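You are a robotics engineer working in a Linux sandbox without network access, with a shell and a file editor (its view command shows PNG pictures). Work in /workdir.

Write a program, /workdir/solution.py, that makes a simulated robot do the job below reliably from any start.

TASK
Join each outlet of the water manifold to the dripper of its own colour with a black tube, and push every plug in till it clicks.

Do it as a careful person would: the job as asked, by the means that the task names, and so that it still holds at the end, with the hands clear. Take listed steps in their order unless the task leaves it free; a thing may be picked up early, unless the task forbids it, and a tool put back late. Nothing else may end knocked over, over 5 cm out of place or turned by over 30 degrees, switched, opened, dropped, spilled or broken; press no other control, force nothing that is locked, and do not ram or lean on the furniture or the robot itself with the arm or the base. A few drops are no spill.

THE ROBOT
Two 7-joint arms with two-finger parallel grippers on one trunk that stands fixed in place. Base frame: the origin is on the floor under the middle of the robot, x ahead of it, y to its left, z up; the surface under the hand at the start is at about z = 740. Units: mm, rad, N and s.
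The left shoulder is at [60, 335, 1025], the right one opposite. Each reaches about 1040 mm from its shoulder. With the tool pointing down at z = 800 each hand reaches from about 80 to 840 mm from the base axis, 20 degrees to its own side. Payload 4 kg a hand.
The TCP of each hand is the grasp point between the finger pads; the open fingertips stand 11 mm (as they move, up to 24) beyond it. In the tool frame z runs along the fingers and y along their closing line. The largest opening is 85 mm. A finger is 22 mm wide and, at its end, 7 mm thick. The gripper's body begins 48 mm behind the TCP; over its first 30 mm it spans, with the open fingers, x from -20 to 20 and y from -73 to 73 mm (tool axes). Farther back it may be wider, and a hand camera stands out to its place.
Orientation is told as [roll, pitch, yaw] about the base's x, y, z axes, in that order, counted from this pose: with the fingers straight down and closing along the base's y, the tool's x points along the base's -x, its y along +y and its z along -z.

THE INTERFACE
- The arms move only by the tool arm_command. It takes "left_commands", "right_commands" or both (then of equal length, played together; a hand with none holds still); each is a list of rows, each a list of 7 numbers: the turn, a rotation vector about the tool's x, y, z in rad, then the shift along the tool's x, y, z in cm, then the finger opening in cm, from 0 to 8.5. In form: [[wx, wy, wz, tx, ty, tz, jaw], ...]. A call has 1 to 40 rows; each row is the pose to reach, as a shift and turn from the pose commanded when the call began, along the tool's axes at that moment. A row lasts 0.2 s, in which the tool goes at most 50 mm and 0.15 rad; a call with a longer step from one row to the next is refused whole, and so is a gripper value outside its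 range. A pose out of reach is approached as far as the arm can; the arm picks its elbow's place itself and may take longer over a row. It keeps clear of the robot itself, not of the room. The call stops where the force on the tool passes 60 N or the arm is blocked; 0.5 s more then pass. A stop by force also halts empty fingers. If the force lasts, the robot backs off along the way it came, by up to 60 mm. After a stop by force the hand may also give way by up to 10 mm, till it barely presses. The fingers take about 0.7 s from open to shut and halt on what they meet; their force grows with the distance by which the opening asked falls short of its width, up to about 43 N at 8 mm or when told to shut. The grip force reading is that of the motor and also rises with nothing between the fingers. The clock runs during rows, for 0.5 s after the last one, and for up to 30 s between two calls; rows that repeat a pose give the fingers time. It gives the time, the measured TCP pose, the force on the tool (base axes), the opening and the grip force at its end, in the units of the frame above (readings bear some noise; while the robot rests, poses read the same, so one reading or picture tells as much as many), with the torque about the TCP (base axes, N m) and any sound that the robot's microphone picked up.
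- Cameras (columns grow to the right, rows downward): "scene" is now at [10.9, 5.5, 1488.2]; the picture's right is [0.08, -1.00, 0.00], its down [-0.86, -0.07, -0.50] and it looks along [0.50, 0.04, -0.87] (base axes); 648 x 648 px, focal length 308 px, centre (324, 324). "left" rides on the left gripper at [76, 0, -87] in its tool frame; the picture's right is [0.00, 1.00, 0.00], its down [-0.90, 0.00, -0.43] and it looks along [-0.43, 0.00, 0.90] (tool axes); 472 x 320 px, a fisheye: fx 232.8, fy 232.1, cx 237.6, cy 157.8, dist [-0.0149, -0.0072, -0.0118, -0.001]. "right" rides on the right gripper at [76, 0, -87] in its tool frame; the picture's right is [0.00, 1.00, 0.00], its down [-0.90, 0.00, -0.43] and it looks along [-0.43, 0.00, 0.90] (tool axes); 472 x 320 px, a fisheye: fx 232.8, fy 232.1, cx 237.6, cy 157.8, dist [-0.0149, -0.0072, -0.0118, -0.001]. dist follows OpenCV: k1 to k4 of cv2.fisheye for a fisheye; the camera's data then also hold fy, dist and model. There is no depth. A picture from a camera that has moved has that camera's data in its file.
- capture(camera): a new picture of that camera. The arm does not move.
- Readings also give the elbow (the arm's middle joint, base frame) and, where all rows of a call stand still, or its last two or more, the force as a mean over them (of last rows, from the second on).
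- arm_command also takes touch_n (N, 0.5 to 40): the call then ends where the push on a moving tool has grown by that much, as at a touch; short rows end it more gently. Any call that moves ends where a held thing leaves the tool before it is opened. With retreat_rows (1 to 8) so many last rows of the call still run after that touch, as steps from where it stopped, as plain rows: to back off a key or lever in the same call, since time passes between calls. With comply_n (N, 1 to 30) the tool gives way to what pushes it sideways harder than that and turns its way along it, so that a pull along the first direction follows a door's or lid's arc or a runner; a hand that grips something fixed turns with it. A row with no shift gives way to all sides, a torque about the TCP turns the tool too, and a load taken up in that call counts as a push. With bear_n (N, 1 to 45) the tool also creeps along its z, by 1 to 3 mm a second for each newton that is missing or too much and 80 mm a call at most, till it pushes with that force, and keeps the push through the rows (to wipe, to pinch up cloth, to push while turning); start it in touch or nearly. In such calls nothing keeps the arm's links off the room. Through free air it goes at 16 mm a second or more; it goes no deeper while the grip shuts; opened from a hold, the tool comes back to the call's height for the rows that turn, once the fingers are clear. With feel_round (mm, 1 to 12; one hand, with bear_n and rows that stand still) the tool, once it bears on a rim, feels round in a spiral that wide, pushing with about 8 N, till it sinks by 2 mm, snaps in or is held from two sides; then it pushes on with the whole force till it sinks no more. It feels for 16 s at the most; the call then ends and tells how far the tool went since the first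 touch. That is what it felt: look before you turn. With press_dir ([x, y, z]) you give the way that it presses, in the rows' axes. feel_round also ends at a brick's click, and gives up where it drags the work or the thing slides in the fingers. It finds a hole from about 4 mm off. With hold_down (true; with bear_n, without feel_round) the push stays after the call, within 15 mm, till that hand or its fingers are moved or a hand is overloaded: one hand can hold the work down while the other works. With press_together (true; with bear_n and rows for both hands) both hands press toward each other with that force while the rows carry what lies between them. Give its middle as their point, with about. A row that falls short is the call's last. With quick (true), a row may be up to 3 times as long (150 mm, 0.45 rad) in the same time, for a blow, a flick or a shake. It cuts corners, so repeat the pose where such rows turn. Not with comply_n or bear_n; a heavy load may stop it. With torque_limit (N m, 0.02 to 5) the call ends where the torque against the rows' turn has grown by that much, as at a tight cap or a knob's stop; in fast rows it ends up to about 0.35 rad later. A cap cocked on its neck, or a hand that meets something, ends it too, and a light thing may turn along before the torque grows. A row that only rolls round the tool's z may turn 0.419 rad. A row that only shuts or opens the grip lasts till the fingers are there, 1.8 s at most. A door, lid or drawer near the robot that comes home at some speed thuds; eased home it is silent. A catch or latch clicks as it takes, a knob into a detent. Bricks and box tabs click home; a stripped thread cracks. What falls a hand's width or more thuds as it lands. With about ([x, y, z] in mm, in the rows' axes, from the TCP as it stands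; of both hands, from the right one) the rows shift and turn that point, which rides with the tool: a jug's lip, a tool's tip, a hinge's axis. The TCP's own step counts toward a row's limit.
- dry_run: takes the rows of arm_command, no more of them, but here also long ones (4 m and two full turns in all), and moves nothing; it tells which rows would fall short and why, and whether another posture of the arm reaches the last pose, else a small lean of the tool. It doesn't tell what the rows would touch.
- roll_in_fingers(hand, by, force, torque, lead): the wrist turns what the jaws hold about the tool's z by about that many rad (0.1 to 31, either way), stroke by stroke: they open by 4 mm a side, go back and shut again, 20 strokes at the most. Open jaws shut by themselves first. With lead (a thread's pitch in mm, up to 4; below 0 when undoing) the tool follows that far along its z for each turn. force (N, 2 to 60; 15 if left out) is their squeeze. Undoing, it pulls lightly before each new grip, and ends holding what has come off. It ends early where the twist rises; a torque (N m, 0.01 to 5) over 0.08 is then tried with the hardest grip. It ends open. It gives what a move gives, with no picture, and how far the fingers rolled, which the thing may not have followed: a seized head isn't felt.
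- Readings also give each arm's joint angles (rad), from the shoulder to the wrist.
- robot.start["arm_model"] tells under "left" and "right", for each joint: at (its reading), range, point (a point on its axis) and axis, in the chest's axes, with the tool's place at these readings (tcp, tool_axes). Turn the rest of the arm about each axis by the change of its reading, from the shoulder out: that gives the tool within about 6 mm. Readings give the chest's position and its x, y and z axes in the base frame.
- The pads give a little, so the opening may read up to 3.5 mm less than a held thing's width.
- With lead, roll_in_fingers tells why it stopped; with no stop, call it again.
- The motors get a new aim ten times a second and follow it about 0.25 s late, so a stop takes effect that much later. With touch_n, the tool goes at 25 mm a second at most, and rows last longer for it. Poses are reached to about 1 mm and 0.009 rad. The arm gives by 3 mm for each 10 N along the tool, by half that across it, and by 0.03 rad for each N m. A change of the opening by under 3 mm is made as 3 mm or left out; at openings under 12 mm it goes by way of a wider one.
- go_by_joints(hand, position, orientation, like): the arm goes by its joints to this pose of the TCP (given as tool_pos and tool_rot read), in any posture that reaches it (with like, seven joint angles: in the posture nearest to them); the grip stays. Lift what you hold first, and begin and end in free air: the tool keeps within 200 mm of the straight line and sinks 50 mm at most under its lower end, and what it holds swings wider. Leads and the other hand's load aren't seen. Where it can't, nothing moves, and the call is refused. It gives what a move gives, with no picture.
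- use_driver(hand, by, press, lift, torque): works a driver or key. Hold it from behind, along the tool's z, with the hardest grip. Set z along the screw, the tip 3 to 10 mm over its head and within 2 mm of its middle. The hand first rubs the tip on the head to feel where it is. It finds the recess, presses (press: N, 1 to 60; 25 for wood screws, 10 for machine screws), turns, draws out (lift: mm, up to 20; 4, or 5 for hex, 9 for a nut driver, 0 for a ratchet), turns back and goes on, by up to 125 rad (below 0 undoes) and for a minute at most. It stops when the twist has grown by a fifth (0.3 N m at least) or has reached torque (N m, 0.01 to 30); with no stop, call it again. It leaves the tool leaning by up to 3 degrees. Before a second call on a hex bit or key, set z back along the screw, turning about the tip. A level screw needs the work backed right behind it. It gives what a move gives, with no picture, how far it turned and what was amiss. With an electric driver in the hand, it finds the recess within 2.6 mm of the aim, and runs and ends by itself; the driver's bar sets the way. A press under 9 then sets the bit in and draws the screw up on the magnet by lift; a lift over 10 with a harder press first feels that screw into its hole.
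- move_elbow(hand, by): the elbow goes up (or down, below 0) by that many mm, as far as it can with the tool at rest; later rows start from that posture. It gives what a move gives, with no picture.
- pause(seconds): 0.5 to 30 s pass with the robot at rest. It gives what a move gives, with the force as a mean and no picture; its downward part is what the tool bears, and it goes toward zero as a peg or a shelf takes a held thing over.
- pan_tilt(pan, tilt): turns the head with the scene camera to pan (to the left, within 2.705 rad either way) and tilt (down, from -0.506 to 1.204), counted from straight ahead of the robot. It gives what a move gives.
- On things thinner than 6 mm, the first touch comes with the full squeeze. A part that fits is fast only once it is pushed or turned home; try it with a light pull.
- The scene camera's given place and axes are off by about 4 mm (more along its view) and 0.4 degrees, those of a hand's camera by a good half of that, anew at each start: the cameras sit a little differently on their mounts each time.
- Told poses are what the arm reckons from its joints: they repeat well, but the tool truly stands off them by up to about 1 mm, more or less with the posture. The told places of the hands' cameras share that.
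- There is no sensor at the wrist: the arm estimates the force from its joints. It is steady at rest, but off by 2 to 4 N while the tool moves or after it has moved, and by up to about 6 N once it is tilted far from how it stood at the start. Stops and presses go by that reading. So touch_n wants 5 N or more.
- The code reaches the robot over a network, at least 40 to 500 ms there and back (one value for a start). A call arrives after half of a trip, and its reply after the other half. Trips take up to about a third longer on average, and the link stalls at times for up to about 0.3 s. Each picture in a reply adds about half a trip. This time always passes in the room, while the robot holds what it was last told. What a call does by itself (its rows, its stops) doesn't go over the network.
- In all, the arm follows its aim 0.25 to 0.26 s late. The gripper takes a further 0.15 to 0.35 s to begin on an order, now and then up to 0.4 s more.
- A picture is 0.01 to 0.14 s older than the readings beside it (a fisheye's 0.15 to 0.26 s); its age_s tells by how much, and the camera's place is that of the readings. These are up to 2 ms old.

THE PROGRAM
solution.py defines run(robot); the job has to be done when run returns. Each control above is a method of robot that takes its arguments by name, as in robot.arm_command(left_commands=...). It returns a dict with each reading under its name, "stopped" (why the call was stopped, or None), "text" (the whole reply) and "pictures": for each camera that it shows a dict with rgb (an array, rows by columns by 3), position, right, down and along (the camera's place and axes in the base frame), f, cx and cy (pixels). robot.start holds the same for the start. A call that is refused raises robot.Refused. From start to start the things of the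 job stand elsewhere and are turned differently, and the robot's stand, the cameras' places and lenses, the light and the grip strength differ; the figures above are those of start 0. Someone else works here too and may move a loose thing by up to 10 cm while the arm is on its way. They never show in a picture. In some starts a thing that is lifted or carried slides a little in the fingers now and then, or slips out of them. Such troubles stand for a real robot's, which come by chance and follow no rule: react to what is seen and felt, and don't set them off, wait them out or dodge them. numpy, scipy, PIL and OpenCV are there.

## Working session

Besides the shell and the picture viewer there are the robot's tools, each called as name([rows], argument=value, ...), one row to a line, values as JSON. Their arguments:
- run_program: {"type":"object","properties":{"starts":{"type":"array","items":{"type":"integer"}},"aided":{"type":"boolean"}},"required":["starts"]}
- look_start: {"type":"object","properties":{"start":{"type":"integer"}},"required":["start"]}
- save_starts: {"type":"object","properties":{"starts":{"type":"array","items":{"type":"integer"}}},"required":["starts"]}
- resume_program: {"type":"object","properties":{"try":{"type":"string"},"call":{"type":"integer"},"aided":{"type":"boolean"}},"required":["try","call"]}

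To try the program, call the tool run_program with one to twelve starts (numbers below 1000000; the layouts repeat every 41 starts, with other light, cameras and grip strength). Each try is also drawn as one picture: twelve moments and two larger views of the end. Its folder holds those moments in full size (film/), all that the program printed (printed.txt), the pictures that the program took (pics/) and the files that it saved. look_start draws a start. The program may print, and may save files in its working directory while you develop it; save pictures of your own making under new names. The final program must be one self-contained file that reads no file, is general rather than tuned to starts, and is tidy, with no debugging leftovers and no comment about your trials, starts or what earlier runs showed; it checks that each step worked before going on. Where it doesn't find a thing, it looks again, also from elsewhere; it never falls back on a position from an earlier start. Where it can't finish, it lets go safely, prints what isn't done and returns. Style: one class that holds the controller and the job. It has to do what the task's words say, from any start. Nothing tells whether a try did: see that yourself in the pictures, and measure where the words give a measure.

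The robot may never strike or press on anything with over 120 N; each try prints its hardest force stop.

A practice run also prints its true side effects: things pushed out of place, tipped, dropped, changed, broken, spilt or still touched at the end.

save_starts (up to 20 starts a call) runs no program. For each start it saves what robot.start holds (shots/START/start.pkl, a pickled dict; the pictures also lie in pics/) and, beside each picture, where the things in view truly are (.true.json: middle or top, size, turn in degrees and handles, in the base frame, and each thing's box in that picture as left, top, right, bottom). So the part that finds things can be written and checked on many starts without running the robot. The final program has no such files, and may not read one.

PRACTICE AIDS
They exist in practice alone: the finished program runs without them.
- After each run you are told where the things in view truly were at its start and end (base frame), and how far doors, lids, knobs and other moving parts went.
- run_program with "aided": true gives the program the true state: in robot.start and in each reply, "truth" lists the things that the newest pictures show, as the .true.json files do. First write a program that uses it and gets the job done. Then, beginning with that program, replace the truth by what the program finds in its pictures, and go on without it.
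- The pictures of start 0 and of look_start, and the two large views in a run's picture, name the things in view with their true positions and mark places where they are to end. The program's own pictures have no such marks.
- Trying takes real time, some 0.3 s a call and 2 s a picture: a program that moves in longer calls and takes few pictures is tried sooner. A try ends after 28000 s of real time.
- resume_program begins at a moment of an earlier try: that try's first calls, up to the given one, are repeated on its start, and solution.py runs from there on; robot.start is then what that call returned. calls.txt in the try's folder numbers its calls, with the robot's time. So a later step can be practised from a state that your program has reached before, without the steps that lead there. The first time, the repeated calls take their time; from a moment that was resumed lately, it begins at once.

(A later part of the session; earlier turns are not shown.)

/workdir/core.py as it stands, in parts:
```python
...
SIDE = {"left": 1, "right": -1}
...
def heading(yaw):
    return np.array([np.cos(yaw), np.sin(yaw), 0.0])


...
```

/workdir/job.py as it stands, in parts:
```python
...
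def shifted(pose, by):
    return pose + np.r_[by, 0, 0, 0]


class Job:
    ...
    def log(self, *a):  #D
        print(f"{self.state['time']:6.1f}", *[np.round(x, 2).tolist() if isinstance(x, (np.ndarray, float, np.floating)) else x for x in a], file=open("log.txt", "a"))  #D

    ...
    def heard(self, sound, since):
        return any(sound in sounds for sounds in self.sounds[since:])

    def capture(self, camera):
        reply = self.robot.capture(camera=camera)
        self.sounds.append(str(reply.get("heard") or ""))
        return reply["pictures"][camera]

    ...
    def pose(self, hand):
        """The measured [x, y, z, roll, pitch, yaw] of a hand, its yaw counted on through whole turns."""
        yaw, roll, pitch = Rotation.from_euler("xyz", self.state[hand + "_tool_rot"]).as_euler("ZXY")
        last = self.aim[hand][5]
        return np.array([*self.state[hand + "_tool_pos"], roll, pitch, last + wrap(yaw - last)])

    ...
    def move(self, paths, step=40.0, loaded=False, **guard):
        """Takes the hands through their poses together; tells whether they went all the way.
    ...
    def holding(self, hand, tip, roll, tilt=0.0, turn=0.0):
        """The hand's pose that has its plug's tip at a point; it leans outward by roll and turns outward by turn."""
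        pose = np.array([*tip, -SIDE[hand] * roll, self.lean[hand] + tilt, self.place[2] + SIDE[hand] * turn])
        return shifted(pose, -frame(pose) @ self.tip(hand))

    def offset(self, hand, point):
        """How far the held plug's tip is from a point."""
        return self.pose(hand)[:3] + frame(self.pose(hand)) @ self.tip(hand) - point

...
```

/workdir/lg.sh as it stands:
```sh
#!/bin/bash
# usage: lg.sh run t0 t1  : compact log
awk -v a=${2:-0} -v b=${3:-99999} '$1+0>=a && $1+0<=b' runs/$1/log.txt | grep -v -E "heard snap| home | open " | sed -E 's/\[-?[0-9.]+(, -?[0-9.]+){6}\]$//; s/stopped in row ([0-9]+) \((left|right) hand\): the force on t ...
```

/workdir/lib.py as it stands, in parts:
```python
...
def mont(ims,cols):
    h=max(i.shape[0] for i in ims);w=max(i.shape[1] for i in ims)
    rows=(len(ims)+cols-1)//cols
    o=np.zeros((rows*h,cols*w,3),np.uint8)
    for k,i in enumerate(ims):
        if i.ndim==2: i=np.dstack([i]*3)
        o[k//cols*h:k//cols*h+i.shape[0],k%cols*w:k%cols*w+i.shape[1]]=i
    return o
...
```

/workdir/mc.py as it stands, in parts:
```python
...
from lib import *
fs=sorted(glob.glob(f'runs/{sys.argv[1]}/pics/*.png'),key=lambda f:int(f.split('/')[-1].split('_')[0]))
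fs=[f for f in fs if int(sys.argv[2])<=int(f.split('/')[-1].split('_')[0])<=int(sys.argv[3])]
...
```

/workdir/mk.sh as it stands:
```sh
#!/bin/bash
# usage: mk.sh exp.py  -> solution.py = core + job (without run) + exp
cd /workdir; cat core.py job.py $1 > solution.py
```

View /workdir/v/m.png

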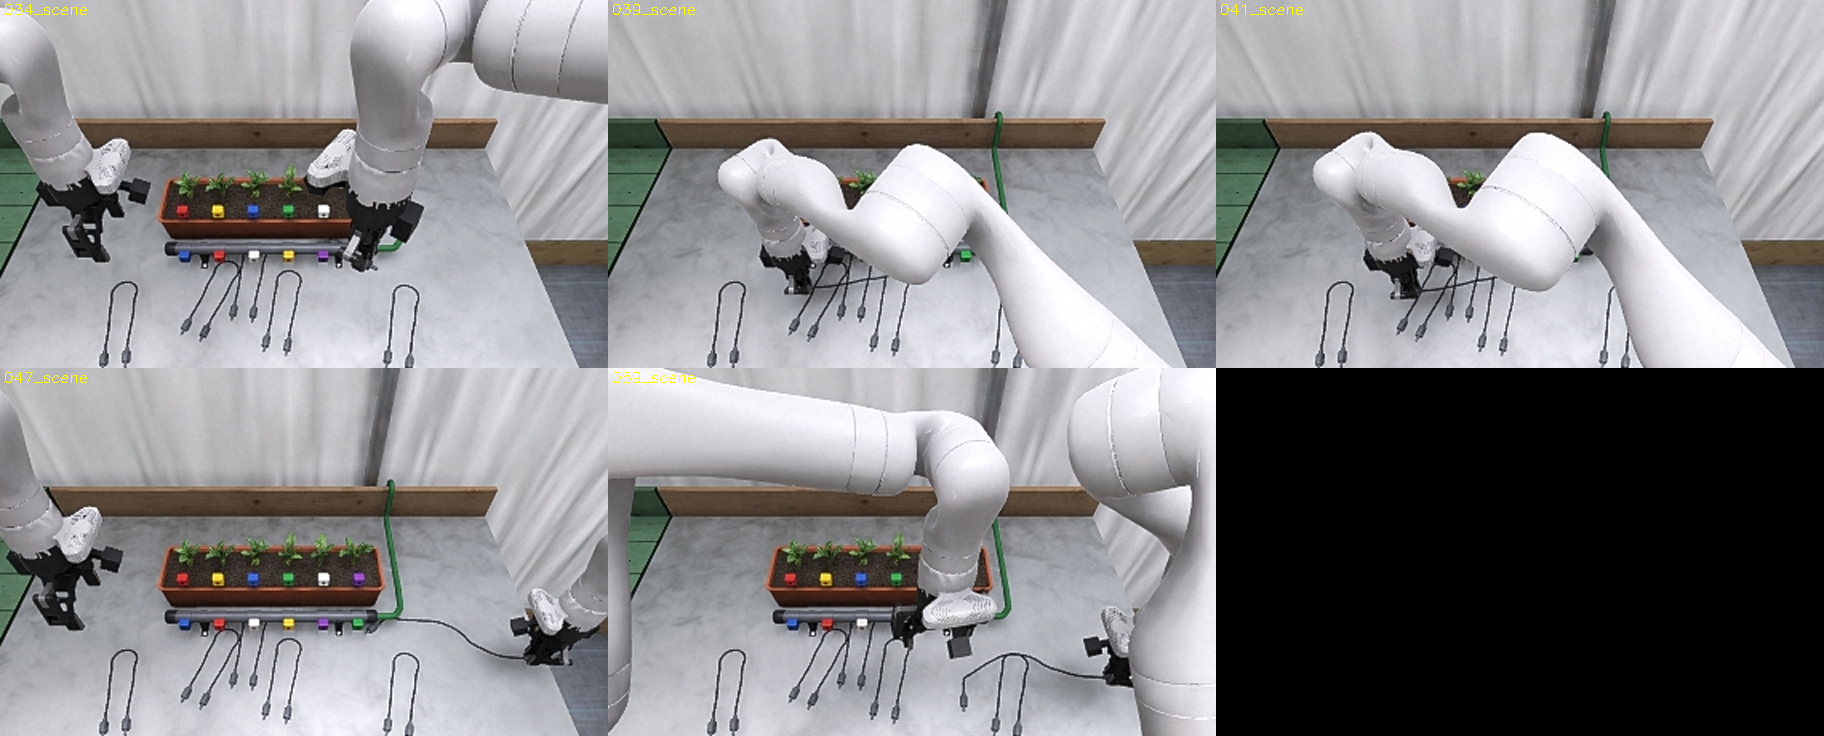

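```bash
cd /workdir && f(){ ./lg.sh $1 $2 $3 120 | grep -E "gauge|push|feel|line up|short|heard|pull|put down"; echo; }; f 022_start4 100 370; f 022_start19 1000 1065; f 022_start27 785 860
```

```text
 119.1   short left [435.61,243.91,920.0,0.0,-0.0,1.57] [0.69,-30.51,0.3,-0.0,0.0,0.0] touch@16 [-1.6,-1.6,1.2] 
 122.3   gauge right [-5.77,0.0,18.16] -0.03 20.87
 122.3 line up right (0,1) [519.51,55.77,792.41,0.2,-0.03,-0.0]
 133.6   push 7 0.0 [1.84,0.76,-2.44] [-4.6,-3.3,-0.4] 0.25 14.8
 135.4   push -3 0.0 [-2.52,0.63,0.42] [2.3,-2.7,-0.6] 0.08 14.8
 150.1   feel [5.4,0.06,-3.66] [0.17,0.06,0.01] [-1.0,1.4,0.6] stopped in row 2 (right hand): it sank and bears again,or
 152.2   push 24 -0.03 [6.58,0.44,-0.56] [-25.3,-10.5,11.4] 0.42 14.8
 154.0   push 33 -0.03 [7.86,0.48,-2.79] [-36.2,-12.5,11.1] 0.34 14.8
 155.2   push 33 -0.09 [9.03,0.33,-1.91] [-34.8,-12.4,12.6] 0.57 14.8
 156.5   push 33 0.03 [10.1,0.98,-3.91] [-32.7,-11.1,7.9] 0.24 14.8
 157.9   push 33 -0.15 [12.93,0.14,-0.79] [-28.9,-11.8,13.6] 0.62 14.8
 159.5   push 33 0.09 [13.74,0.87,-4.18] [-26.5,-9.0,4.0] 0.13 14.8
 161.1   push 42 -0.03 [15.72,0.7,-3.06] [-32.5,-10.8,9.2] 1.03 14.8
 171.5   gauge right [-4.96,0.0,18.77] -0.02 41.48
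 173.7   gauge right [-4.17,0.0,19.36] 0.3 53.64
 175.5   gauge right [-4.15,0.0,19.38] 0.29 53.73
 178.6   gauge right [-3.67,0.0,19.74] 0.1 47.92
 178.6 line up right (0,1) [519.51,55.77,792.41,0.2,-0.03,-0.0]
 189.5   push 7 0.0 [5.66,0.4,-0.14] [-0.2,-1.6,3.0] 0.08 14.8
 191.7   push 24 -0.03 [5.8,2.52,-2.59] [-24.0,-6.2,5.7] 0.09 14.8
 193.4   push 33 -0.03 [7.29,3.21,-4.86] [-34.7,-9.8,4.9] 0.04 14.8
 194.6   push 33 -0.09 [8.67,3.36,-6.11] [-32.4,-6.8,3.0] -0.07 14.8
 196.0   push 33 0.03 [7.43,3.47,-7.2] [-32.3,-5.3,1.6] 0.22 14.8
 197.3   push 33 -0.15 [14.83,0.92,-6.93] [-22.0,-7.8,3.3] 0.66 14.8
 207.4   gauge right [-2.71,0.0,20.46] 0.05 43.06
 209.6   gauge right [-3.27,0.0,20.05] 0.57 62.24
 211.4   gauge right [-3.23,0.0,20.07] 0.51 53.31
 214.5   gauge right [-2.54,0.0,20.59] 0.09 53.19
 214.5 line up right (0,1) [519.51,55.77,792.41,0.2,-0.03,-0.0]
 225.4   push 7 0.0 [7.11,-0.49,-0.6] [1.1,-1.7,1.2] 0.0 14.8
 227.6   push 24 -0.03 [8.93,0.94,-1.71] [-19.3,-7.5,6.7] 0.24 14.8
 229.3   push 33 -0.03 [9.87,2.03,-4.09] [-30.5,-8.4,5.6] 0.2 14.8
 230.5   push 33 -0.09 [11.35,2.34,-4.81] [-26.0,-5.9,4.2] 0.48 14.8
 231.8   push 33 0.03 [10.17,2.44,-6.27] [-29.5,-6.5,2.9] 0.05 14.8
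 233.2   push 33 -0.15 [12.47,2.5,-5.45] [-26.9,-5.9,3.2] 0.12 14.8
 234.8   push 33 0.09 [9.96,2.99,-8.16] [-27.6,-5.9,-2.7] 0.23 14.8
 236.4   push 42 -0.03 [14.19,3.43,-10.0] [-32.1,-6.6,-2.8] 0.41 14.8
 242.7 put down right [517.0,59.6,920.3,0.19,-0.02,0.01] 14.8
 293.7   short right [326.02,-143.5,920.06,-0.0,0.0,-1.57] [0.08,32.1,0.04,0.0,0.0,0.0] touch@16[1.1,0.9,1.5] 
 297.1   gauge right [-4.96,-0.0,19.01] -0.06 19.01
 297.1 line up right (0,1) [519.85,55.62,793.13,0.2,-0.06,-0.0]
 308.4   push 7 0.0 [2.4,0.3,-0.93] [-4.4,-1.5,2.4] 0.03 15.2
 310.1   push -3 0.0 [-2.13,0.08,0.32] [2.0,-0.4,2.9] -0.01 15.2
 315.5   feel [5.73,-0.18,-2.74] [0.18,0.04,-0.01] [-0.7,-0.5,1.0] stopped in row 2 (right hand): it sank and bears agai
 317.6   push 24 -0.03 [7.27,0.39,-1.07] [-23.2,-9.6,9.5] 0.33 14.8
 319.4   push 33 -0.03 [8.47,0.82,-2.88] [-35.0,-11.6,9.3] 0.28 14.8
 320.6   push 33 -0.09 [9.57,0.77,-2.51] [-32.9,-10.5,11.5] 0.53 14.8
 321.9   push 33 0.03 [10.34,1.01,-3.91] [-30.9,-9.6,8.7] 0.4 14.8
 323.3   push 33 -0.15 [13.89,0.63,-0.94] [-27.2,-11.3,12.3] 0.61 14.8
 324.9   push 33 0.09 [14.02,0.71,-3.58] [-28.6,-8.8,4.1] -0.55 14.8
 330.3   short right [543.0,55.8,920.0,0.2,0.01,-0.01] [-20.5,1.0,-41.8,-0.01,0.04,0.01] stopped in row 3 (right hand): 
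 334.3 put down right [414.9,-55.2,900.1,-0.0,0.35,-1.57] 0.0
 339.9 heard thud
 339.9   short left [391.08,330.0,1140.0,0.0,0.0,1.57] [6.62,-119.4,-16.6,-0.02,0.04,-0.01] stopped in row 11 (left hand
 339.9 put down left [397.7,210.6,1123.4,-0.02,0.04,1.57] 0.0

1008.4   short left [336.72,98.62,920.06,-0.0,0.0,1.57] [0.78,-23.32,0.74,-0.0,0.0,-0.0] touch@19 [-0.1,-1.4,0.6] 
1011.9   gauge left [-4.28,0.0,18.95] -0.01 9.46
1011.9 line up left (0,0) [521.42,189.24,793.35,-0.2,-0.01,0.0]
1021.8   push 7 0.0 [3.08,-0.5,-0.89] [-7.9,0.2,1.4] -0.18 14.8
1023.3   push -3 0.0 [-2.33,0.52,0.46] [0.8,-0.5,0.7] -0.12 14.8
1036.3   feel [6.22,-0.61,-2.05] [-0.22,0.07,0.01] [-1.8,0.5,0.1] stopped in row 2 (left hand): it sank and bears again,
1038.2   push 24 -0.03 [7.49,-0.3,-0.2] [-26.2,3.3,10.4] 0.24 14.8
1039.8   push 33 -0.03 [8.69,-0.53,-1.21] [-33.5,1.1,12.4] 0.12 14.8
1040.7   push 33 -0.09 [9.02,-0.55,-0.87] [-34.2,-0.2,13.9] 0.19 14.8
1041.8   push 33 0.03 [9.93,-0.7,-2.06] [-32.4,0.7,9.1] 0.06 14.8
1043.0   push 33 -0.15 [10.39,-0.26,-0.25] [-33.2,2.2,15.7] 0.72 14.8
1044.3   push 33 0.09 [9.92,-0.77,-2.63] [-34.6,1.5,6.2] -0.32 14.8
1045.7   push 42 -0.03 [10.24,-0.7,-2.26] [-35.8,-2.8,12.3] 0.2 14.8
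1046.6   push 42 -0.12 [10.45,-0.51,-1.65] [-36.4,-3.9,17.0] 0.44 14.8
1047.8   push 42 0.06 [10.18,-0.69,-3.15] [-34.8,-1.6,7.5] -0.05 14.8
1056.8   gauge left [-4.37,0.0,18.88] 0.08 13.1
1056.8 line up left (0,0) [522.99,189.3,793.59,-0.2,0.08,0.0]

 787.8   gauge right [-6.69,0.0,18.28] 0.17 70.77
 789.8   gauge right [-5.27,0.0,19.33] -0.03 12.15
 791.6 line up right (1,4) [641.05,-169.17,863.98,0.0,-0.03,0.01]
 801.9   push 7 0.0 [2.81,0.53,-1.47] [-7.4,-3.2,3.0] 0.17 14.8
 803.6   push -3 0.0 [-3.18,0.35,0.22] [0.8,-1.7,0.9] 0.09 14.8
 821.0   feel [5.56,0.1,-2.84] [0.06,0.02,-0.0] [-9.7,-1.0,14.4] None
 823.1   push 24 -0.03 [7.24,0.12,-2.9] [-33.0,-2.1,17.9] 0.68 14.8
 824.6   push 33 -0.03 [7.34,0.18,-3.38] [-36.8,2.8,17.8] 0.46 14.8
 825.7   push 33 -0.09 [8.09,0.14,-2.37] [-37.0,2.5,19.5] 0.63 14.8
 827.0   push 33 0.03 [8.79,0.25,-6.08] [-35.4,0.9,12.8] 0.27 14.8
 828.3   push 33 -0.15 [11.83,0.06,-2.5] [-37.2,1.0,21.4] 0.74 14.8
 829.8   push 33 0.09 [12.49,-0.15,-7.44] [-36.3,-0.7,8.3] -0.08 14.8
 831.2   push 42 -0.03 [13.81,-0.17,-6.41] [-36.3,2.9,14.6] 0.76 14.8
 832.3   push 42 -0.12 [14.91,-0.3,-4.75] [-36.5,4.3,16.7] 1.26 14.8
 837.8   short right [661.8,-169.1,920.0,-0.01,-0.1,0.0] [-17.4,-2.1,-7.8,-0.02,0.05,0.0] None [-0.7,-2.4,1.1] 
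 843.1   gauge right [-5.33,0.0,19.29] 0.33 76.17
 845.3   gauge right [-4.47,0.0,19.92] 0.03 22.39
 847.1 line up right (1,4) [642.9,-169.16,864.84,0.0,0.03,0.01]
 857.2   push 7 0.0 [4.52,-0.68,-0.33] [-5.0,-2.6,1.9] -0.02 14.5
 859.3   push 24 -0.03 [4.74,0.26,-1.27] [-33.0,-4.7,9.9] 0.25 14.5
```

```bash
cd /workdir && cat > pushes.py <<'P'
import re,glob,sys,numpy as np
num=lambda s:[float(x) for x in re.findall(r'-?\d+\.?\d*',s)]
for f in sorted(glob.glob(f'/workdir/runs/{sys.argv[1]}_start*/log.txt')):
    out=[];cur=None
    for l in open(f):
        if ' line up ' in l: cur=[re.search(r'\((\d), (\d)\)',l).group(0).replace(', ','')[1:3],[],False]; out.append(cur)
        elif ' push ' in l and cur:
            a=num(l.split('push')[1])
            if a[0]>10: cur[1].append(a)
        elif 'snap' in l and cur: cur[2]=True
    print(f.split('/')[3][4:], ' '.join(f"{c[0]}:{len(c[1])}{'' if c[2] else 'X'}/{max([-a[5] for a in c[1]]):.0f}" for c in out if c[1]))
P
python3 pushes.py 022; f(){ ./lg.sh $1 $2 $3 120 | grep -E "gauge|push|feel|line up|short|heard|pull|put down"; echo; }; f 022_start3 735 830;  f 022_start9 905 1030 | grep -v "push 33"
```

```text
start10 04:4/34 15:2/34 02:4/34 14:1/26 00:4/30 12:5/33 01:6/34 10:1/27 03:7X/37 03:5/35 11:1/27 05:4/36 13:1/28
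start19 01:2/31 10:1/27 03:1/23 11:1/30 05:1/27 13:1/25 04:1/21 15:4/41 02:1/21 14:2/38 00:9X/36 00:9X/36 00:9X/40 00:4/33 12:1/28
start20 01:4/35 10:1/30 03:4/34 11:1/30 05:1/21 13:1/31 04:4/33 15:1/25 02:1/26 14:1/23 00:2/33 12:1/33
start24 02:2/36 14:2/34 00:4/38 12:1/19 01:5/33 10:4/39 03:1/17 11:1/36 05:1/20 13:1/36
start27 01:4/36 10:2/33 03:1/21 11:1/26 05:1/24 13:4/32 04:4/31 15:2/32 02:4/32 14:8X/37 14:9X/38 14:6X/36 02:6/36 14:1/24 00:9X/38 00:9X/39 00:1/21 12:1/25
start3 04:1/21 15:1/28 02:1/22 14:4/33 00:1/24 12:2/29 01:2/31 10:9X/24 01:6/32 10:1/27 03:1/20 11:1/31 05:6/32 13:1/27
start4 01:7X/36 01:5X/35 01:7X/32 01:6X/35 03:4/33 11:1/21 05:4/29 13:1/22 04:4/32 15:2/31 02:1/18 14:2/33
start5 01:2/32 10:1/27 03:1/22 11:1/27 05:1/24 13:4/31 04:6/32 15:1/34 02:5X/34 02:3/28 14:2/37 00:4/34 12:1/25
start6 01:4/34 10:1/28 03:4/35 11:4/36 05:1/21 13:1/20 04:4/33 15:1/24 02:4/36 14:1/24 00:4/38 12:2/36
start9 01:6/35 10:1/25 03:1/22 11:1/23 05:1/21 13:1/20 04:9X/32 04:9X/44 04:9X/29 04:3/26 15:1/33
 735.6   push 33 -0.03 [13.37,1.42,-2.06] [-31.3,-12.4,8.0] 0.24 14.8
 748.6   gauge left [-4.59,0.0,21.51] 0.23 9.99
 750.4 line up left (1,0) [696.8,249.36,860.74,-0.76,0.23,0.0]
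 762.0   push 7 0.0 [1.65,-1.67,-0.1] [-0.1,2.8,-0.4] 0.14 14.8
 763.6   push -3 0.0 [-8.46,-0.8,-0.05] [2.4,2.4,0.5] 0.41 14.8
 776.3   feel [2.28,-1.11,-0.72] [-0.76,0.24,0.01] [-3.1,2.4,-0.7] None
 786.1   gauge left [-4.8,0.0,21.36] 0.22 11.33
 787.9 line up left (1,0) [696.32,249.29,860.67,-0.76,0.22,0.0]
 798.4   push 7 0.0 [3.16,-0.61,-1.31] [-5.4,2.0,-0.6] 0.31 14.8
 800.0   push -3 0.0 [-2.69,0.78,-0.3] [-0.3,1.3,0.7] 0.08 14.8
 817.9   feel [3.87,-1.51,-2.07] [-0.75,0.23,0.0] [-6.2,1.0,0.0] None
 818.9   push 24 -0.03 [5.29,0.57,-0.21] [-7.4,3.3,0.8] 0.32 14.8
 819.9   push 33 -0.03 [5.82,0.64,-0.23] [-10.8,3.9,2.1] 0.3 14.8
 821.2   push 33 -0.09 [6.89,0.74,-0.04] [-9.0,4.0,-0.5] 0.39 14.8
 822.3   push 33 0.03 [7.01,0.77,-0.34] [-4.5,3.3,-0.4] 0.38 14.8
 823.8   push 33 -0.15 [7.26,1.17,0.26] [-4.8,3.8,0.0] 0.33 14.8
 825.4   push 33 0.09 [6.87,0.86,-0.19] [-3.2,2.7,-1.2] 0.0 14.8
 826.8   push 42 -0.03 [8.2,0.8,0.17] [-23.6,5.1,1.9] 0.51 14.8
 827.9   push 42 -0.12 [8.45,1.64,0.76] [-20.9,7.0,1.7] 0.77 14.8
 829.3   push 42 0.06 [10.06,0.69,0.07] [-18.2,2.3,1.4] 0.32 14.8

 911.8   short left [394.06,-16.72,920.05,-0.0,0.0,1.57] [-0.56,-26.78,0.55,-0.0,0.01,0.0] touch@18 [-0.3,-3.0,-0.4] 
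 914.7   gauge left [-4.64,0.0,19.23] 0.14 11.32
 914.7 line up left (0,4) [574.86,-210.21,792.27,-0.48,0.14,-0.0]
 925.1   push 7 0.0 [1.64,-1.25,-0.43] [-7.3,1.5,-0.1] -0.14 14.8
 926.6   push -3 0.0 [-2.87,0.0,0.03] [-0.7,-0.5,-1.7] -0.3 14.8
 940.4   feel [6.66,-2.66,-4.21] [-0.51,0.22,-0.0] [1.9,0.1,0.1] stopped in row 2 (left hand): it sank and bears again,o
 942.4   push 24 -0.03 [7.56,-0.11,0.13] [-23.9,13.6,6.6] 0.33 14.8
 950.7   push 42 -0.03 [11.31,-0.34,-1.02] [-31.1,8.0,5.1] 0.42 14.8
 951.7   push 42 -0.12 [12.42,-0.11,0.27] [-30.2,12.0,6.6] 0.77 14.8
 953.1   push 42 0.06 [9.98,-0.69,-2.03] [-31.8,7.7,3.7] -0.24 14.8
 962.6   gauge left [-4.86,0.0,19.07] 0.2 17.37
 962.6 line up left (0,4) [575.68,-208.22,791.01,-0.6,0.2,-0.0]
 972.9   push 7 0.0 [2.68,-1.89,-0.12] [-4.7,0.5,-0.5] 0.28 14.8
 974.4   push -3 0.0 [-1.81,0.19,0.44] [3.0,-0.9,-1.6] 0.28 14.8
 986.4   feel [7.55,-2.84,-4.61] [-0.54,0.25,0.02] [-0.5,0.3,-2.1] stopped in row 2 (left hand): it sank and bears again
 988.4   push 24 -0.03 [8.87,-0.32,0.38] [-24.0,13.1,4.3] 0.11 14.8
 994.7   short left [618.53,-210.06,787.93,-0.6,0.29,-0.0] [-23.73,-1.74,-1.63,0.03,-0.03,0.0] stopped in row 3 (left ha
 997.6   push 42 -0.03 [10.13,-1.12,-1.3] [-30.0,6.1,6.2] 0.2 14.8
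 998.7   push 42 -0.12 [11.21,-1.06,-0.62] [-29.3,9.7,8.9] 0.42 14.8
1000.3   short left [626.9,-210.41,787.44,-0.6,0.26,-0.0] [-32.3,-2.19,-0.94,0.05,0.01,0.01] stopped in row 3 (left hand
1000.3   push 42 0.06 [9.54,-1.28,-1.75] [-8.7,7.9,2.0] -0.25 14.8
1008.4   gauge left [-4.99,0.0,18.97] 0.23 20.06
1008.4 line up left (0,4) [576.17,-206.98,790.04,-0.68,0.23,-0.0]
1019.0   push 7 0.0 [-2.63,-4.67,1.45] [-14.1,-0.1,1.5] -1.09 14.8
1020.6   push -3 0.0 [-5.63,-2.38,1.86] [-0.4,-4.1,1.6] -0.31 14.8
```

```bash
cd /workdir && awk '$2+0>=323 && $2+0<=341 || $3+0>=323 && $3+0<=341' runs/022_start4/calls.txt | cut -c1-220 | head -20; head -3 runs/022_start4/calls.txt | cut -c1-200; grep -E "^ ?(330|339)\." runs/022_start4/log.txt | cut -c1-260
```

```text
140 323.3 s arm_command
141 324.9 s arm_command
142 325.3 s capture
143 325.7 s capture
144 329.0 s arm_command
145 330.3 s arm_command
146 334.3 s arm_command
147 335.9 s arm_command
148 337.0 s arm_command
149 339.9 s arm_command
1 1.2 s arm_command
2 3.6 s go_by_joints
3 4.8 s arm_command
 330.3   short right [543.0, 55.8, 920.0, 0.2, 0.01, -0.01] [-20.5, 1.0, -41.8, -0.01, 0.04, 0.01] stopped in row 3 (right hand): the held thing left the tool; the commanded  [1.2, -1.9, 2.4] [0.227, 0.942, -0.831, 1.218, 0.532, 1.126, 2.161]
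 339.9 heard thud
 339.9   short left [391.08, 330.0, 1140.0, 0.0, 0.0, 1.57] [6.62, -119.4, -16.6, -0.02, 0.04, -0.01] stopped in row 11 (left hand): the force on the tool passed its limit at 63 [-1.7, 0.5, 3.4] [-0.656, 0.253, -1.241, 1.496, 0.218, 1.531, 0.998]
 339.9 state [] [] ['left']
 339.9 put down left [397.7, 210.6, 1123.4, -0.02, 0.04, 1.57] 0.0
```

```bash
cd /workdir && ls runs/022_start4/pics | awk -F_ '$1>=140 && $1<=150' | grep png | tr '\n' ' '; python3 - <<'P'
import cv2,glob,numpy as np
d='/workdir/runs/022_start4/pics/'
fs=sorted([f for f in glob.glob(d+'*.png') if 50<=int(f.split('/')[-1].split('_')[0])<=150])
print([f.split('/')[-1] for f in fs])
a=cv2.imread(glob.glob(d+'142_*.png')[0]); b=cv2.imread(glob.glob(d+'143_*.png')[0])
a=cv2.resize(a[100:300,130:350],None,fx=3,fy=3,interpolation=cv2.INTER_CUBIC); b=cv2.resize(b[200:400,200:420],None,fx=3,fy=3,interpolation=cv2.INTER_CUBIC)
cv2.imwrite('/workdir/v/m.png',np.hstack([a,b]))
P
```

```text
144_scene.png 145_right.png 147_right.png ['060_right.png', '077_right.png', '078_scene.png', '083_right.png', '085_right.png', '087_right.png', '089_right.png', '101_right.png', '102_scene.png', '106_right.png', '109_right.png', '111_right.png', '113_right.png', '127_right.png', '128_scene.png', '138_right.png', '144_scene.png', '145_right.png', '147_right.png']Traceback (most recent call last):
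  File "<stdin>", line 5, in <module>
IndexError: list index out of range
```

View /workdir/v/m.png

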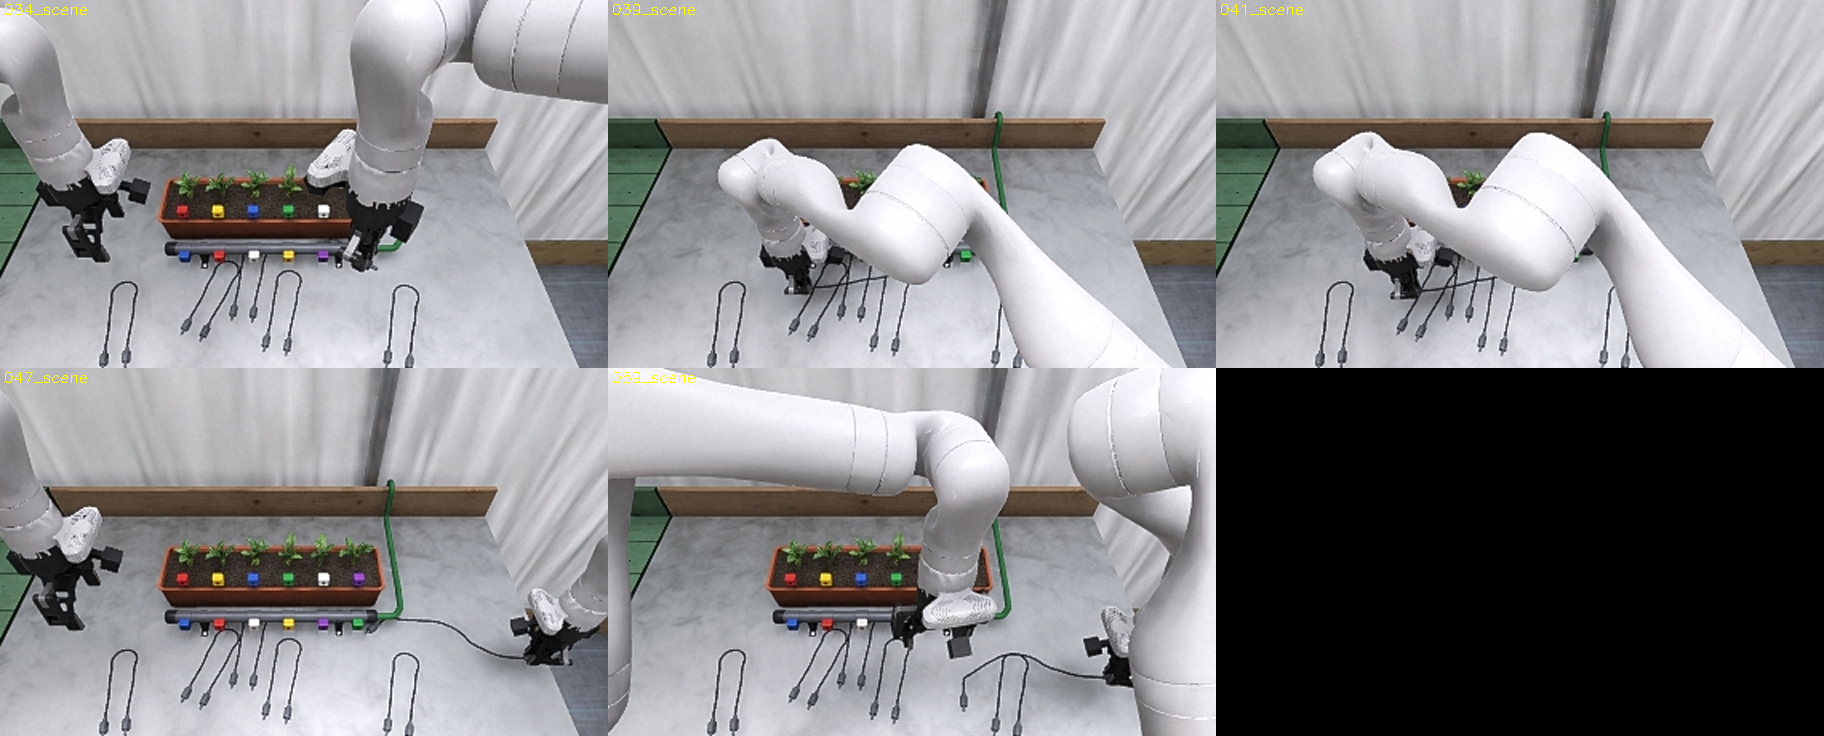

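```bash
cd /workdir && cat runs/022_start4/pics/144_scene.json | head -c 600; echo; grep -n capture runs/022_start4/calls.txt | head -40 | tr '\n' ';'; ls runs/022_start4/pics | grep png | sort -n | head -45 | tr '\n' ' '
```

```text
{"position": [17.5, 0.1, 1495.3], "right": [0.0, -1.0, 0.0], "down": [-0.8121, 0.0, -0.5835], "along": [0.5835, 0.0, -0.8121], "f": 255.7, "cx": 324.0, "cy": 324.0, "age_s": 0.043}
6:6 20.9 s capture;8:8 23.8 s capture;9:9 24.2 s capture;11:11 26.4 s capture;12:12 26.8 s capture;14:14 30.7 s capture;15:15 31.1 s capture;17:17 37.8 s capture;18:18 38.2 s capture;22:22 51.7 s capture;29:29 84.0 s capture;34:34 101.2 s capture;35:35 101.6 s capture;37:37 106.4 s capture;45:45 122.6 s capture;59:59 161.3 s capture;60:60 161.7 s capture;64:64 171.8 s capture;66:66 174.0 s capture;68:68 175.8 s capture;70:70 178.8 s capture;80:80 197.6 s capture;81:81 198.0 s capture;85:85 207.7 s capture;87:87 209.9 s capture;89:89 211.7 s capture;91:91 214.7 s capture;103:103 236.6 s capture;104:104 237.1 s capture;113:113 261.0 s capture;118:118 276.4 s capture;119:119 276.9 s capture;121:121 282.2 s capture;129:129 297.3 s capture;142:142 325.3 s capture;143:143 325.7 s capture;153:153 348.9 s capture;154:154 349.4 s capture;158:158 363.7 s capture;165:165 397.0 s capture;000_left.png 000_right.png 000_scene.png 007_scene.png 009_left.png 010_right.png 013_left.png 014_right.png 016_left.png 017_right.png 021_left.png 022_right.png 028_right.png 038_left.png 046_scene.png 047_left.png 049_left.png 060_right.png 077_right.png 078_scene.png 083_right.png 085_right.png 087_right.png 089_right.png 101_right.png 102_scene.png 106_right.png 109_right.png 111_right.png 113_right.png 127_right.png 128_scene.png 138_right.png 144_scene.png 145_right.png 147_right.png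 156_right.png 170_right.png 171_scene.png 182_left.png 183_right.png 188_right.png 196_left.png 202_scene.png 203_left.png 
```

```bash
cd /workdir && cat > pt.py <<'P'
"""pt.py RUN t0 t1 [scene|hand|all] [cols] : montage of the pictures taken between two times"""
import sys,glob
from lib import *
d='runs/'+sys.argv[1]; t0,t1=map(float,sys.argv[2:4]); kind=sys.argv[4] if len(sys.argv)>4 else 'all'
T=[float(l.split()[1]) for l in open(d+'/calls.txt') if 'capture' in l]
N=[int(l.split()[0]) for l in open(d+'/calls.txt') if 'capture' in l]
fs=sorted([f for f in glob.glob(d+'/pics/*.png') if not f.split('/')[-1].startswith('000')],key=lambda f:int(f.split('/')[-1].split('_')[0]))
T,N=T[-len(fs):],N[-len(fs):]
ims=[]
for t,n,f in zip(T,N,fs):
    if not t0<=t<=t1: continue
    sc='scene' in f
    if (kind=='scene' and not sc) or (kind=='hand' and sc): continue
    im=cv2.imread(f)
    if sc: im=cv2.resize(im[170:420,140:509],(472,320),interpolation=cv2.INTER_CUBIC)
    cv2.putText(im,f'{t} c{n} '+f.split('/')[-1][:-4],(3,14),0,.5,(0,255,255)); ims.append(im)
print(len(ims))
cv2.imwrite('v/m.png',mont(ims[:16],min(int(sys.argv[5]) if len(sys.argv)>5 else 4,len(ims))))
P
python3 pt.py 022_start4 290 400
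```

```text
7
```

View /workdir/v/m.png

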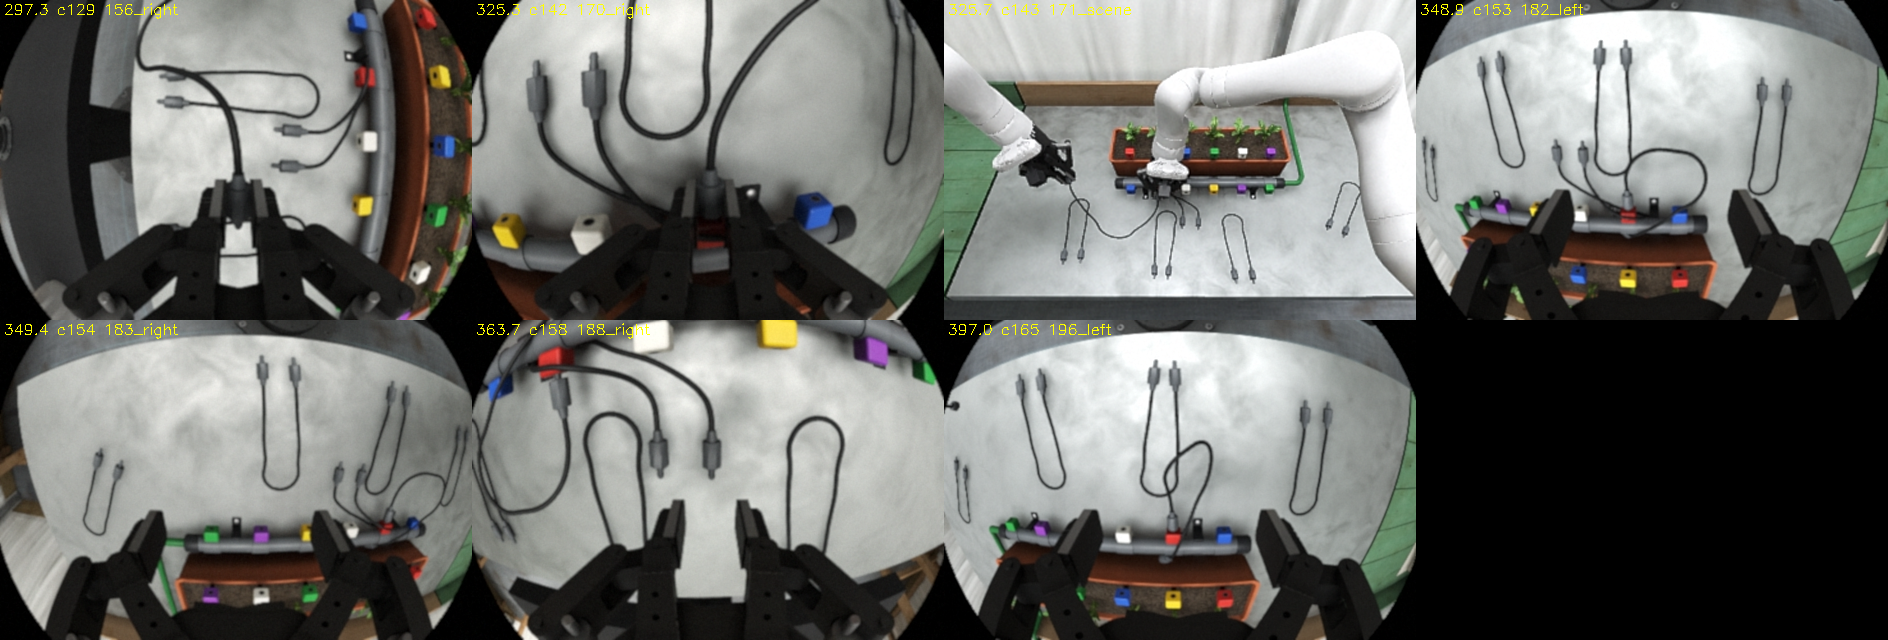

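```bash
cd /workdir && for s in 4 9 10 6 27 20; do t=$(grep -m1 "push 7 0.0" runs/022_start$s/log.txt | awk '{print $1}'); echo "start $s: $(awk -v t=$t '$2+0<t-0.05{n=$1" "$2} END{print n}' runs/022_start$s/calls.txt) (push at $t)"; done
cat > exp.py <<'P'


def run(robot):
    j = Job(robot)
    hand = min(SIDE, key=lambda h: robot.start[h + "_tool_pos"][2])
    for h in SIDE: j.aim[h] = j.pose(h); j.jaw[h] = 0 if robot.start[h + "_opening"] < 20 else 30
    j.place = np.zeros(3); j.ahead = heading(0)
    j.lean[hand] = j.pose(hand)[4]; roll = -SIDE[hand] * j.pose(hand)[3]
    mouth = j.offset(hand, np.zeros(3)) + [8, 0, 0]
    ideal = j.holding(hand, mouth, roll)
    trim = np.zeros(6)
    def truth():
        if "truth" not in robot.start: return ""
        T = [t for t in robot.capture(camera=hand)["truth"] if t["name"] == "tube plug"]
        t = min(T, key=lambda t: np.linalg.norm(np.array(t["centre"]) - mouth))
        return np.round(np.array(t["centre"]) - mouth + [20.5, 0, 0], 1).tolist(), t["tilt"]
    print(hand, mouth.round(1), truth())
    for depth in range(3, 50, 4):
        j.move({hand: [shifted(ideal, depth * j.ahead) + trim]}, step=3, loaded=True)
        err = j.pose(hand) - ideal; F = np.array(j.state[hand + "_wrist_force"])
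        print(depth, err[:3].round(1), err[3:].round(3), F, np.round(j.state[hand + "_moment"], 2), trim[1:3].round(1), truth(), j.state.get("heard") or "")
        if j.heard("snap", 0): break
        trim += np.r_[0, F[1:] * [0.15, 0.25] - err[1:3], -err[3:] * 0.7]
P
./mk.sh exp.py
```

```text
start 4: 48 131.7 (push at 133.6)
start 9: 48 108.4 (push at 110.4)
start 10: 52 128.7 (push at 130.9)
start 6: 52 122.7 (push at 124.5)
start 27: 63 143.1 (push at 145.0)
start 20: 74 168.4 (push at 170.2)
```

resume_program(try="022_start4", call=48, aided=true)

```text
start 4: the program ran to its end; ended at 149 s after 19 calls; force stops 0; side effects: drip tube a is still touched; drip tube b is still touched; picture: runs/023_start4/film.png
truly, at the start (base frame, mm): drip tube middle [482.0, 276.0, 743.0]; tube plug middle [377.0, 289.0, 747.0], turned -85.0 degrees; tube plug middle [380.0, 247.0, 747.0], turned -86.0 degrees; drip tube middle [548.0, 19.0, 757.0]; tube plug middle [476.0, -7.0, 747.0], turned -93.0 degrees; tube plug middle [474.0, -49.0, 747.0], turned -93.0 degrees; drip tube middle [441.0, 33.0, 743.0]; tube plug middle [339.0, 60.0, 747.0], turned -93.0 degrees; tube plug middle [336.0, 18.0, 747.0], turned -93.0 degrees; drip tube middle [557.0, -76.0, 743.0]; tube plug middle [456.0, -104.0, 747.0], turned -62.0 degrees; tube plug middle [476.0, -147.0, 747.0], turned -59.0 degrees; drip tube middle [431.0, -154.0, 743.0]; tube plug middle [328.0, -132.0, 747.0], turned -90.0 degrees; tube plug middle [327.0, -174.0, 747.0], turned -91.0 degrees; drip tube middle [548.0, -467.0, 743.0]
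truly, at the end (base frame, mm): drip tube middle [482.0, 276.0, 743.0]; tube plug middle [377.0, 289.0, 747.0], turned -85.0 degrees; tube plug middle [380.0, 247.0, 747.0], turned -86.0 degrees; drip tube middle [548.0, 19.0, 757.0]; tube plug middle [476.0, -7.0, 747.0], turned -93.0 degrees; tube plug middle [474.0, -49.0, 747.0], turned -93.0 degrees; drip tube middle [441.0, 37.0, 743.0]; tube plug middle [339.0, 61.0, 747.0], turned -90.0 degrees; tube plug middle [336.0, 19.0, 747.0], turned -90.0 degrees; drip tube middle [444.0, 153.0, 819.0]; tube plug middle [545.0, 59.0, 773.0], turned 88.0 degrees; tube plug middle [505.0, 257.0, 901.0], turned 108.0 degrees; drip tube middle [430.0, -144.0, 743.0]; tube plug middle [328.0, -131.0, 747.0], turned -83.0 degrees; tube plug middle [327.0, -174.0, 747.0], turned -86.0 degrees; drip tube middle [548.0, -467.0, 743.0]
right [553.7  59.9 774.6] ([-7.2, 0.1, 2.4], 95)
3 [ 0.6  0.5 -0.9] [-0.002  0.012  0.001] [-2.2 -1.7  0.6] [ 0.18  0.04 -0.13] [0. 0.] ([1.8, 0.1, 0.4], 94) 
7 [ 1.5  0.1 -2. ] [-0.003  0.007  0.001] [-5.3 -2.  -1.8] [0.32 0.19 0.02] [-0.7  1.1] ([2.8, 0.1, -0.6], 94) 
11 [ 2.   0.1 -2.1] [-0.007  0.014  0.001] [-10.1  -3.   -2.4] [0.28 0.29 0.  ] [-1.1  2.6] ([2.8, 0.1, -0.6], 94) 
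15 [ 2.   0.2 -2.2] [-0.002  0.014  0.004] [-15.  -3.  -3.] [0.29 0.35 0.  ] [-1.7  4.1] ([2.8, 0.1, -0.6], 94) 
19 [ 2.9 -0.2 -3.2] [0.002 0.005 0.003] [-18.8  -2.2  -5.3] [0.04 0.32 0.04] [-2.3  5.6] ([6.8, -0.9, -1.6], 94) 
23 [ 7.  -0.5 -3. ] [0.    0.009 0.003] [-18.   -1.   -6.8] [0.03 0.51 0.03] [-2.5  7.4] ([7.8, -0.9, -1.6], 93) 
27 [ 7.1 -0.3 -2.9] [-0.007  0.009  0.   ] [-22.1  -2.7  -7.3] [-0.08  0.81  0.05] [-2.1  8.7] ([7.8, -0.9, -1.6], 93) 
31 [ 9.1 -0.5 -3.2] [-0.003  0.011  0.002] [-25.4  -2.   -6.3] [-0.21  0.67  0.05] [-2.2  9.8] ([10.8, -0.9, -1.6], 93) 
35 [11.4 -0.2 -3. ] [-0.001  0.005 -0.006] [-28.3  -3.8  -7. ] [-0.28  0.69  0.05] [-2.  11.4] ([11.8, -0.9, -1.6], 93) snap
```

resume_program(try="022_start9", call=48, aided=true)

```text
start 9: the program ran to its end; ended at 119 s after 17 calls; force stops 0; side effects: drip tube a is still touched; drip tube b is still touched; picture: runs/024_start9/film.png
truly, at the start (base frame, mm): drip tube middle [495.0, 140.0, 743.0]; tube plug middle [419.0, 210.0, 747.0], turned -124.0 degrees; tube plug middle [395.0, 176.0, 747.0], turned -125.0 degrees; drip tube middle [589.0, 70.0, 760.0]; tube plug middle [524.0, 81.0, 747.0], turned -85.0 degrees; tube plug middle [528.0, 39.0, 747.0], turned -85.0 degrees; drip tube middle [609.0, -35.0, 743.0]; tube plug middle [505.0, -10.0, 747.0], turned -83.0 degrees; tube plug middle [510.0, -52.0, 747.0], turned -83.0 degrees; drip tube middle [611.0, -139.0, 743.0]; tube plug middle [507.0, -116.0, 747.0], turned -84.0 degrees; tube plug middle [512.0, -158.0, 747.0], turned -84.0 degrees; drip tube middle [610.0, -344.0, 774.0]; tube plug middle [516.0, -312.0, 747.0], turned -94.0 degrees; tube plug middle [514.0, -354.0, 747.0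], turned -94.0 degrees; drip tube middle [483.0, -305.0, 743.0]
truly, at the end (base frame, mm): drip tube middle [495.0, 140.0, 743.0]; tube plug middle [419.0, 210.0, 747.0], turned -124.0 degrees; tube plug middle [395.0, 176.0, 747.0], turned -125.0 degrees; drip tube middle [589.0, 70.0, 760.0]; tube plug middle [524.0, 81.0, 747.0], turned -85.0 degrees; tube plug middle [528.0, 39.0, 747.0], turned -85.0 degrees; drip tube middle [493.0, 105.0, 818.0]; tube plug middle [595.0, 9.0, 774.0], turned 90.0 degrees; tube plug middle [554.0, 207.0, 901.0], turned 107.0 degrees; drip tube middle [611.0, -139.0, 743.0]; tube plug middle [507.0, -116.0, 747.0], turned -84.0 degrees; tube plug middle [512.0, -158.0, 747.0], turned -84.0 degrees; drip tube middle [610.0, -344.0, 774.0]; tube plug middle [516.0, -312.0, 747.0], turned -94.0 degrees; tube plug middle [514.0, -354.0, 747.0], turned -94.0 degrees; drip tube middle [483.0, -305.0, 743.0]
right [605.5   8.8 775.1] ([-8.0, 0.2, 0.9], 91)
3 [ 1.2  0.5 -0.5] [ 0.001  0.005 -0.002] [-4.2 -0.5 -0.5] [-0.14 -0.04 -0.15] [0. 0.] ([0.0, 0.2, 0.9], 91) 
7 [ 1.7  0.5 -1.1] [-0.002  0.012  0.002] [-8.2 -0.9  0.1] [-0.05  0.13 -0.09] [-0.6  0.4] ([1.0, 0.2, -0.1], 90) 
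11 [ 2.4  0.4 -1.3] [-0.003  0.014  0.   ] [-10.8  -0.3  -0.6] [0.04 0.25 0.02] [-1.3  1.5] ([2.0, 0.2, -0.1], 90) 
15 [ 5.   0.2 -2.1] [-0.006  0.007  0.006] [-14.6  -0.1  -2.4] [-0.01  0.19  0.01] [-1.7  2.6] ([4.0, 0.2, -1.1], 90) 
19 [ 5.4  0.3 -2.1] [-0.005  0.007 -0.   ] [-18.8  -1.3  -3.3] [-0.04  0.18 -0.07] [-2.   4.2] ([5.0, 0.2, -1.1], 90) 
23 [ 6.4  0.3 -2.1] [-0.005  0.014  0.001] [-22.9  -1.8  -3.2] [-0.03  0.4   0.06] [-2.5  5.4] ([6.0, 0.2, -1.1], 90) 
27 [ 6.4  0.2 -2.3] [0.004 0.007 0.002] [-27.1  -2.9  -3.9] [-0.09  0.62  0.01] [-3.1  6.7] ([6.0, 0.2, -1.1], 90) 
31 [11.1  0.1 -2.1] [-0.005  0.007  0.005] [-26.8  -1.1  -7. ] [-0.03  0.52  0.01] [-3.7  8. ] ([10.0, 0.2, -1.1], 90) snap
```

resume_program(try="022_start10", call=52, aided=true)

```text
start 10: the program ran to its end; ended at 145 s after 17 calls; force stops 0; side effects: drip tube a is still touched; drip tube b is still touched; picture: runs/025_start10/film.png
truly, at the start (base frame, mm): drip tube middle [493.0, 326.0, 743.0]; tube plug middle [396.0, 367.0, 747.0], turned -101.0 degrees; tube plug middle [388.0, 326.0, 747.0], turned -101.0 degrees; drip tube middle [606.0, 210.0, 781.0]; tube plug middle [513.0, 221.0, 747.0], turned -86.0 degrees; tube plug middle [516.0, 179.0, 747.0], turned -86.0 degrees; drip tube middle [521.0, 130.0, 743.0]; tube plug middle [418.0, 108.0, 747.0], turned -67.0 degrees; tube plug middle [434.0, 69.0, 747.0], turned -67.0 degrees; drip tube middle [599.0, -60.0, 743.0]; tube plug middle [500.0, -22.0, 747.0], turned -100.0 degrees; tube plug middle [493.0, -63.0, 747.0], turned -100.0 degrees; drip tube middle [496.0, -99.0, 743.0]; tube plug middle [392.0, -76.0, 747.0], turned -87.0 degrees; tube plug middle [394.0, -118.0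, 747.0], turned -88.0 degrees; drip tube middle [529.0, -213.0, 743.0]
truly, at the end (base frame, mm): drip tube middle [493.0, 326.0, 743.0]; tube plug middle [396.0, 367.0, 747.0], turned -101.0 degrees; tube plug middle [388.0, 326.0, 747.0], turned -101.0 degrees; drip tube middle [606.0, 210.0, 781.0]; tube plug middle [513.0, 221.0, 747.0], turned -86.0 degrees; tube plug middle [516.0, 179.0, 747.0], turned -86.0 degrees; drip tube middle [521.0, 130.0, 743.0]; tube plug middle [418.0, 108.0, 747.0], turned -67.0 degrees; tube plug middle [434.0, 69.0, 747.0], turned -67.0 degrees; drip tube middle [493.0, -163.0, 819.0]; tube plug middle [554.0, -268.0, 901.0], turned 73.0 degrees; tube plug middle [595.0, -69.0, 774.0], turned 90.0 degrees; drip tube middle [494.0, -100.0, 743.0]; tube plug middle [388.0, -79.0, 747.0], turned -87.0 degrees; tube plug middle [394.0, -118.0, 747.0], turned -88.0 degrees; drip tube middle [529.0, -213.0, 743.0]
left [605.2 -68.8 775. ] ([-9.7, -0.2, -0.0], 91)
3 [ 2.5  0.3 -0.1] [-0.     0.002 -0.003] [-0.4  0.6 -1.5] [-0.17  0.12  0.  ] [0. 0.] ([0.3, -0.2, -1.0], 91) 
7 [ 3.8 -0.5 -0.6] [0.001 0.002 0.   ] [-7.   1.8  0.2] [-0.11  0.03  0.08] [-0.2 -0.3] ([2.3, -1.2, -1.0], 91) 
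11 [ 4.5 -0.2 -0.6] [0.001 0.008 0.   ] [-11.5   2.9   0.1] [-0.13  0.11  0.1 ] [0.6 0.4] ([2.3, -0.2, -1.0], 90) 
15 [ 6.3 -0.2 -0.7] [ 0.003  0.012 -0.001] [-13.9   2.9  -1.5] [-0.06  0.14  0.09] [1.2 1. ] ([4.3, -0.2, -1.0], 90) 
19 [ 6.7 -0.1 -0.9] [-0.     0.007 -0.005] [-18.1   3.5   0.7] [-0.12  0.22  0.02] [1.9 1.3] ([5.3, -0.2, -1.0], 90) 
23 [ 8.1  0.2 -1. ] [ 0.005  0.004 -0.006] [-19.8   3.5   0.4] [-0.13  0.55 -0.03] [2.5 2.4] ([6.3, -0.2, -1.0], 91) 
27 [ 8.3  0.1 -0.8] [ 0.005  0.012 -0.001] [-25.4   5.6  -0.4] [-0.18  0.64 -0.07] [2.9 3.5] ([6.3, -0.2, -1.0], 91) 
31 [12.8  0.1 -1.1] [-0.005  0.005 -0.002] [-26.7   1.6   0. ] [0.13 0.1  0.  ] [3.6 4.2] ([10.3, -0.2, -1.0], 91) snap
```

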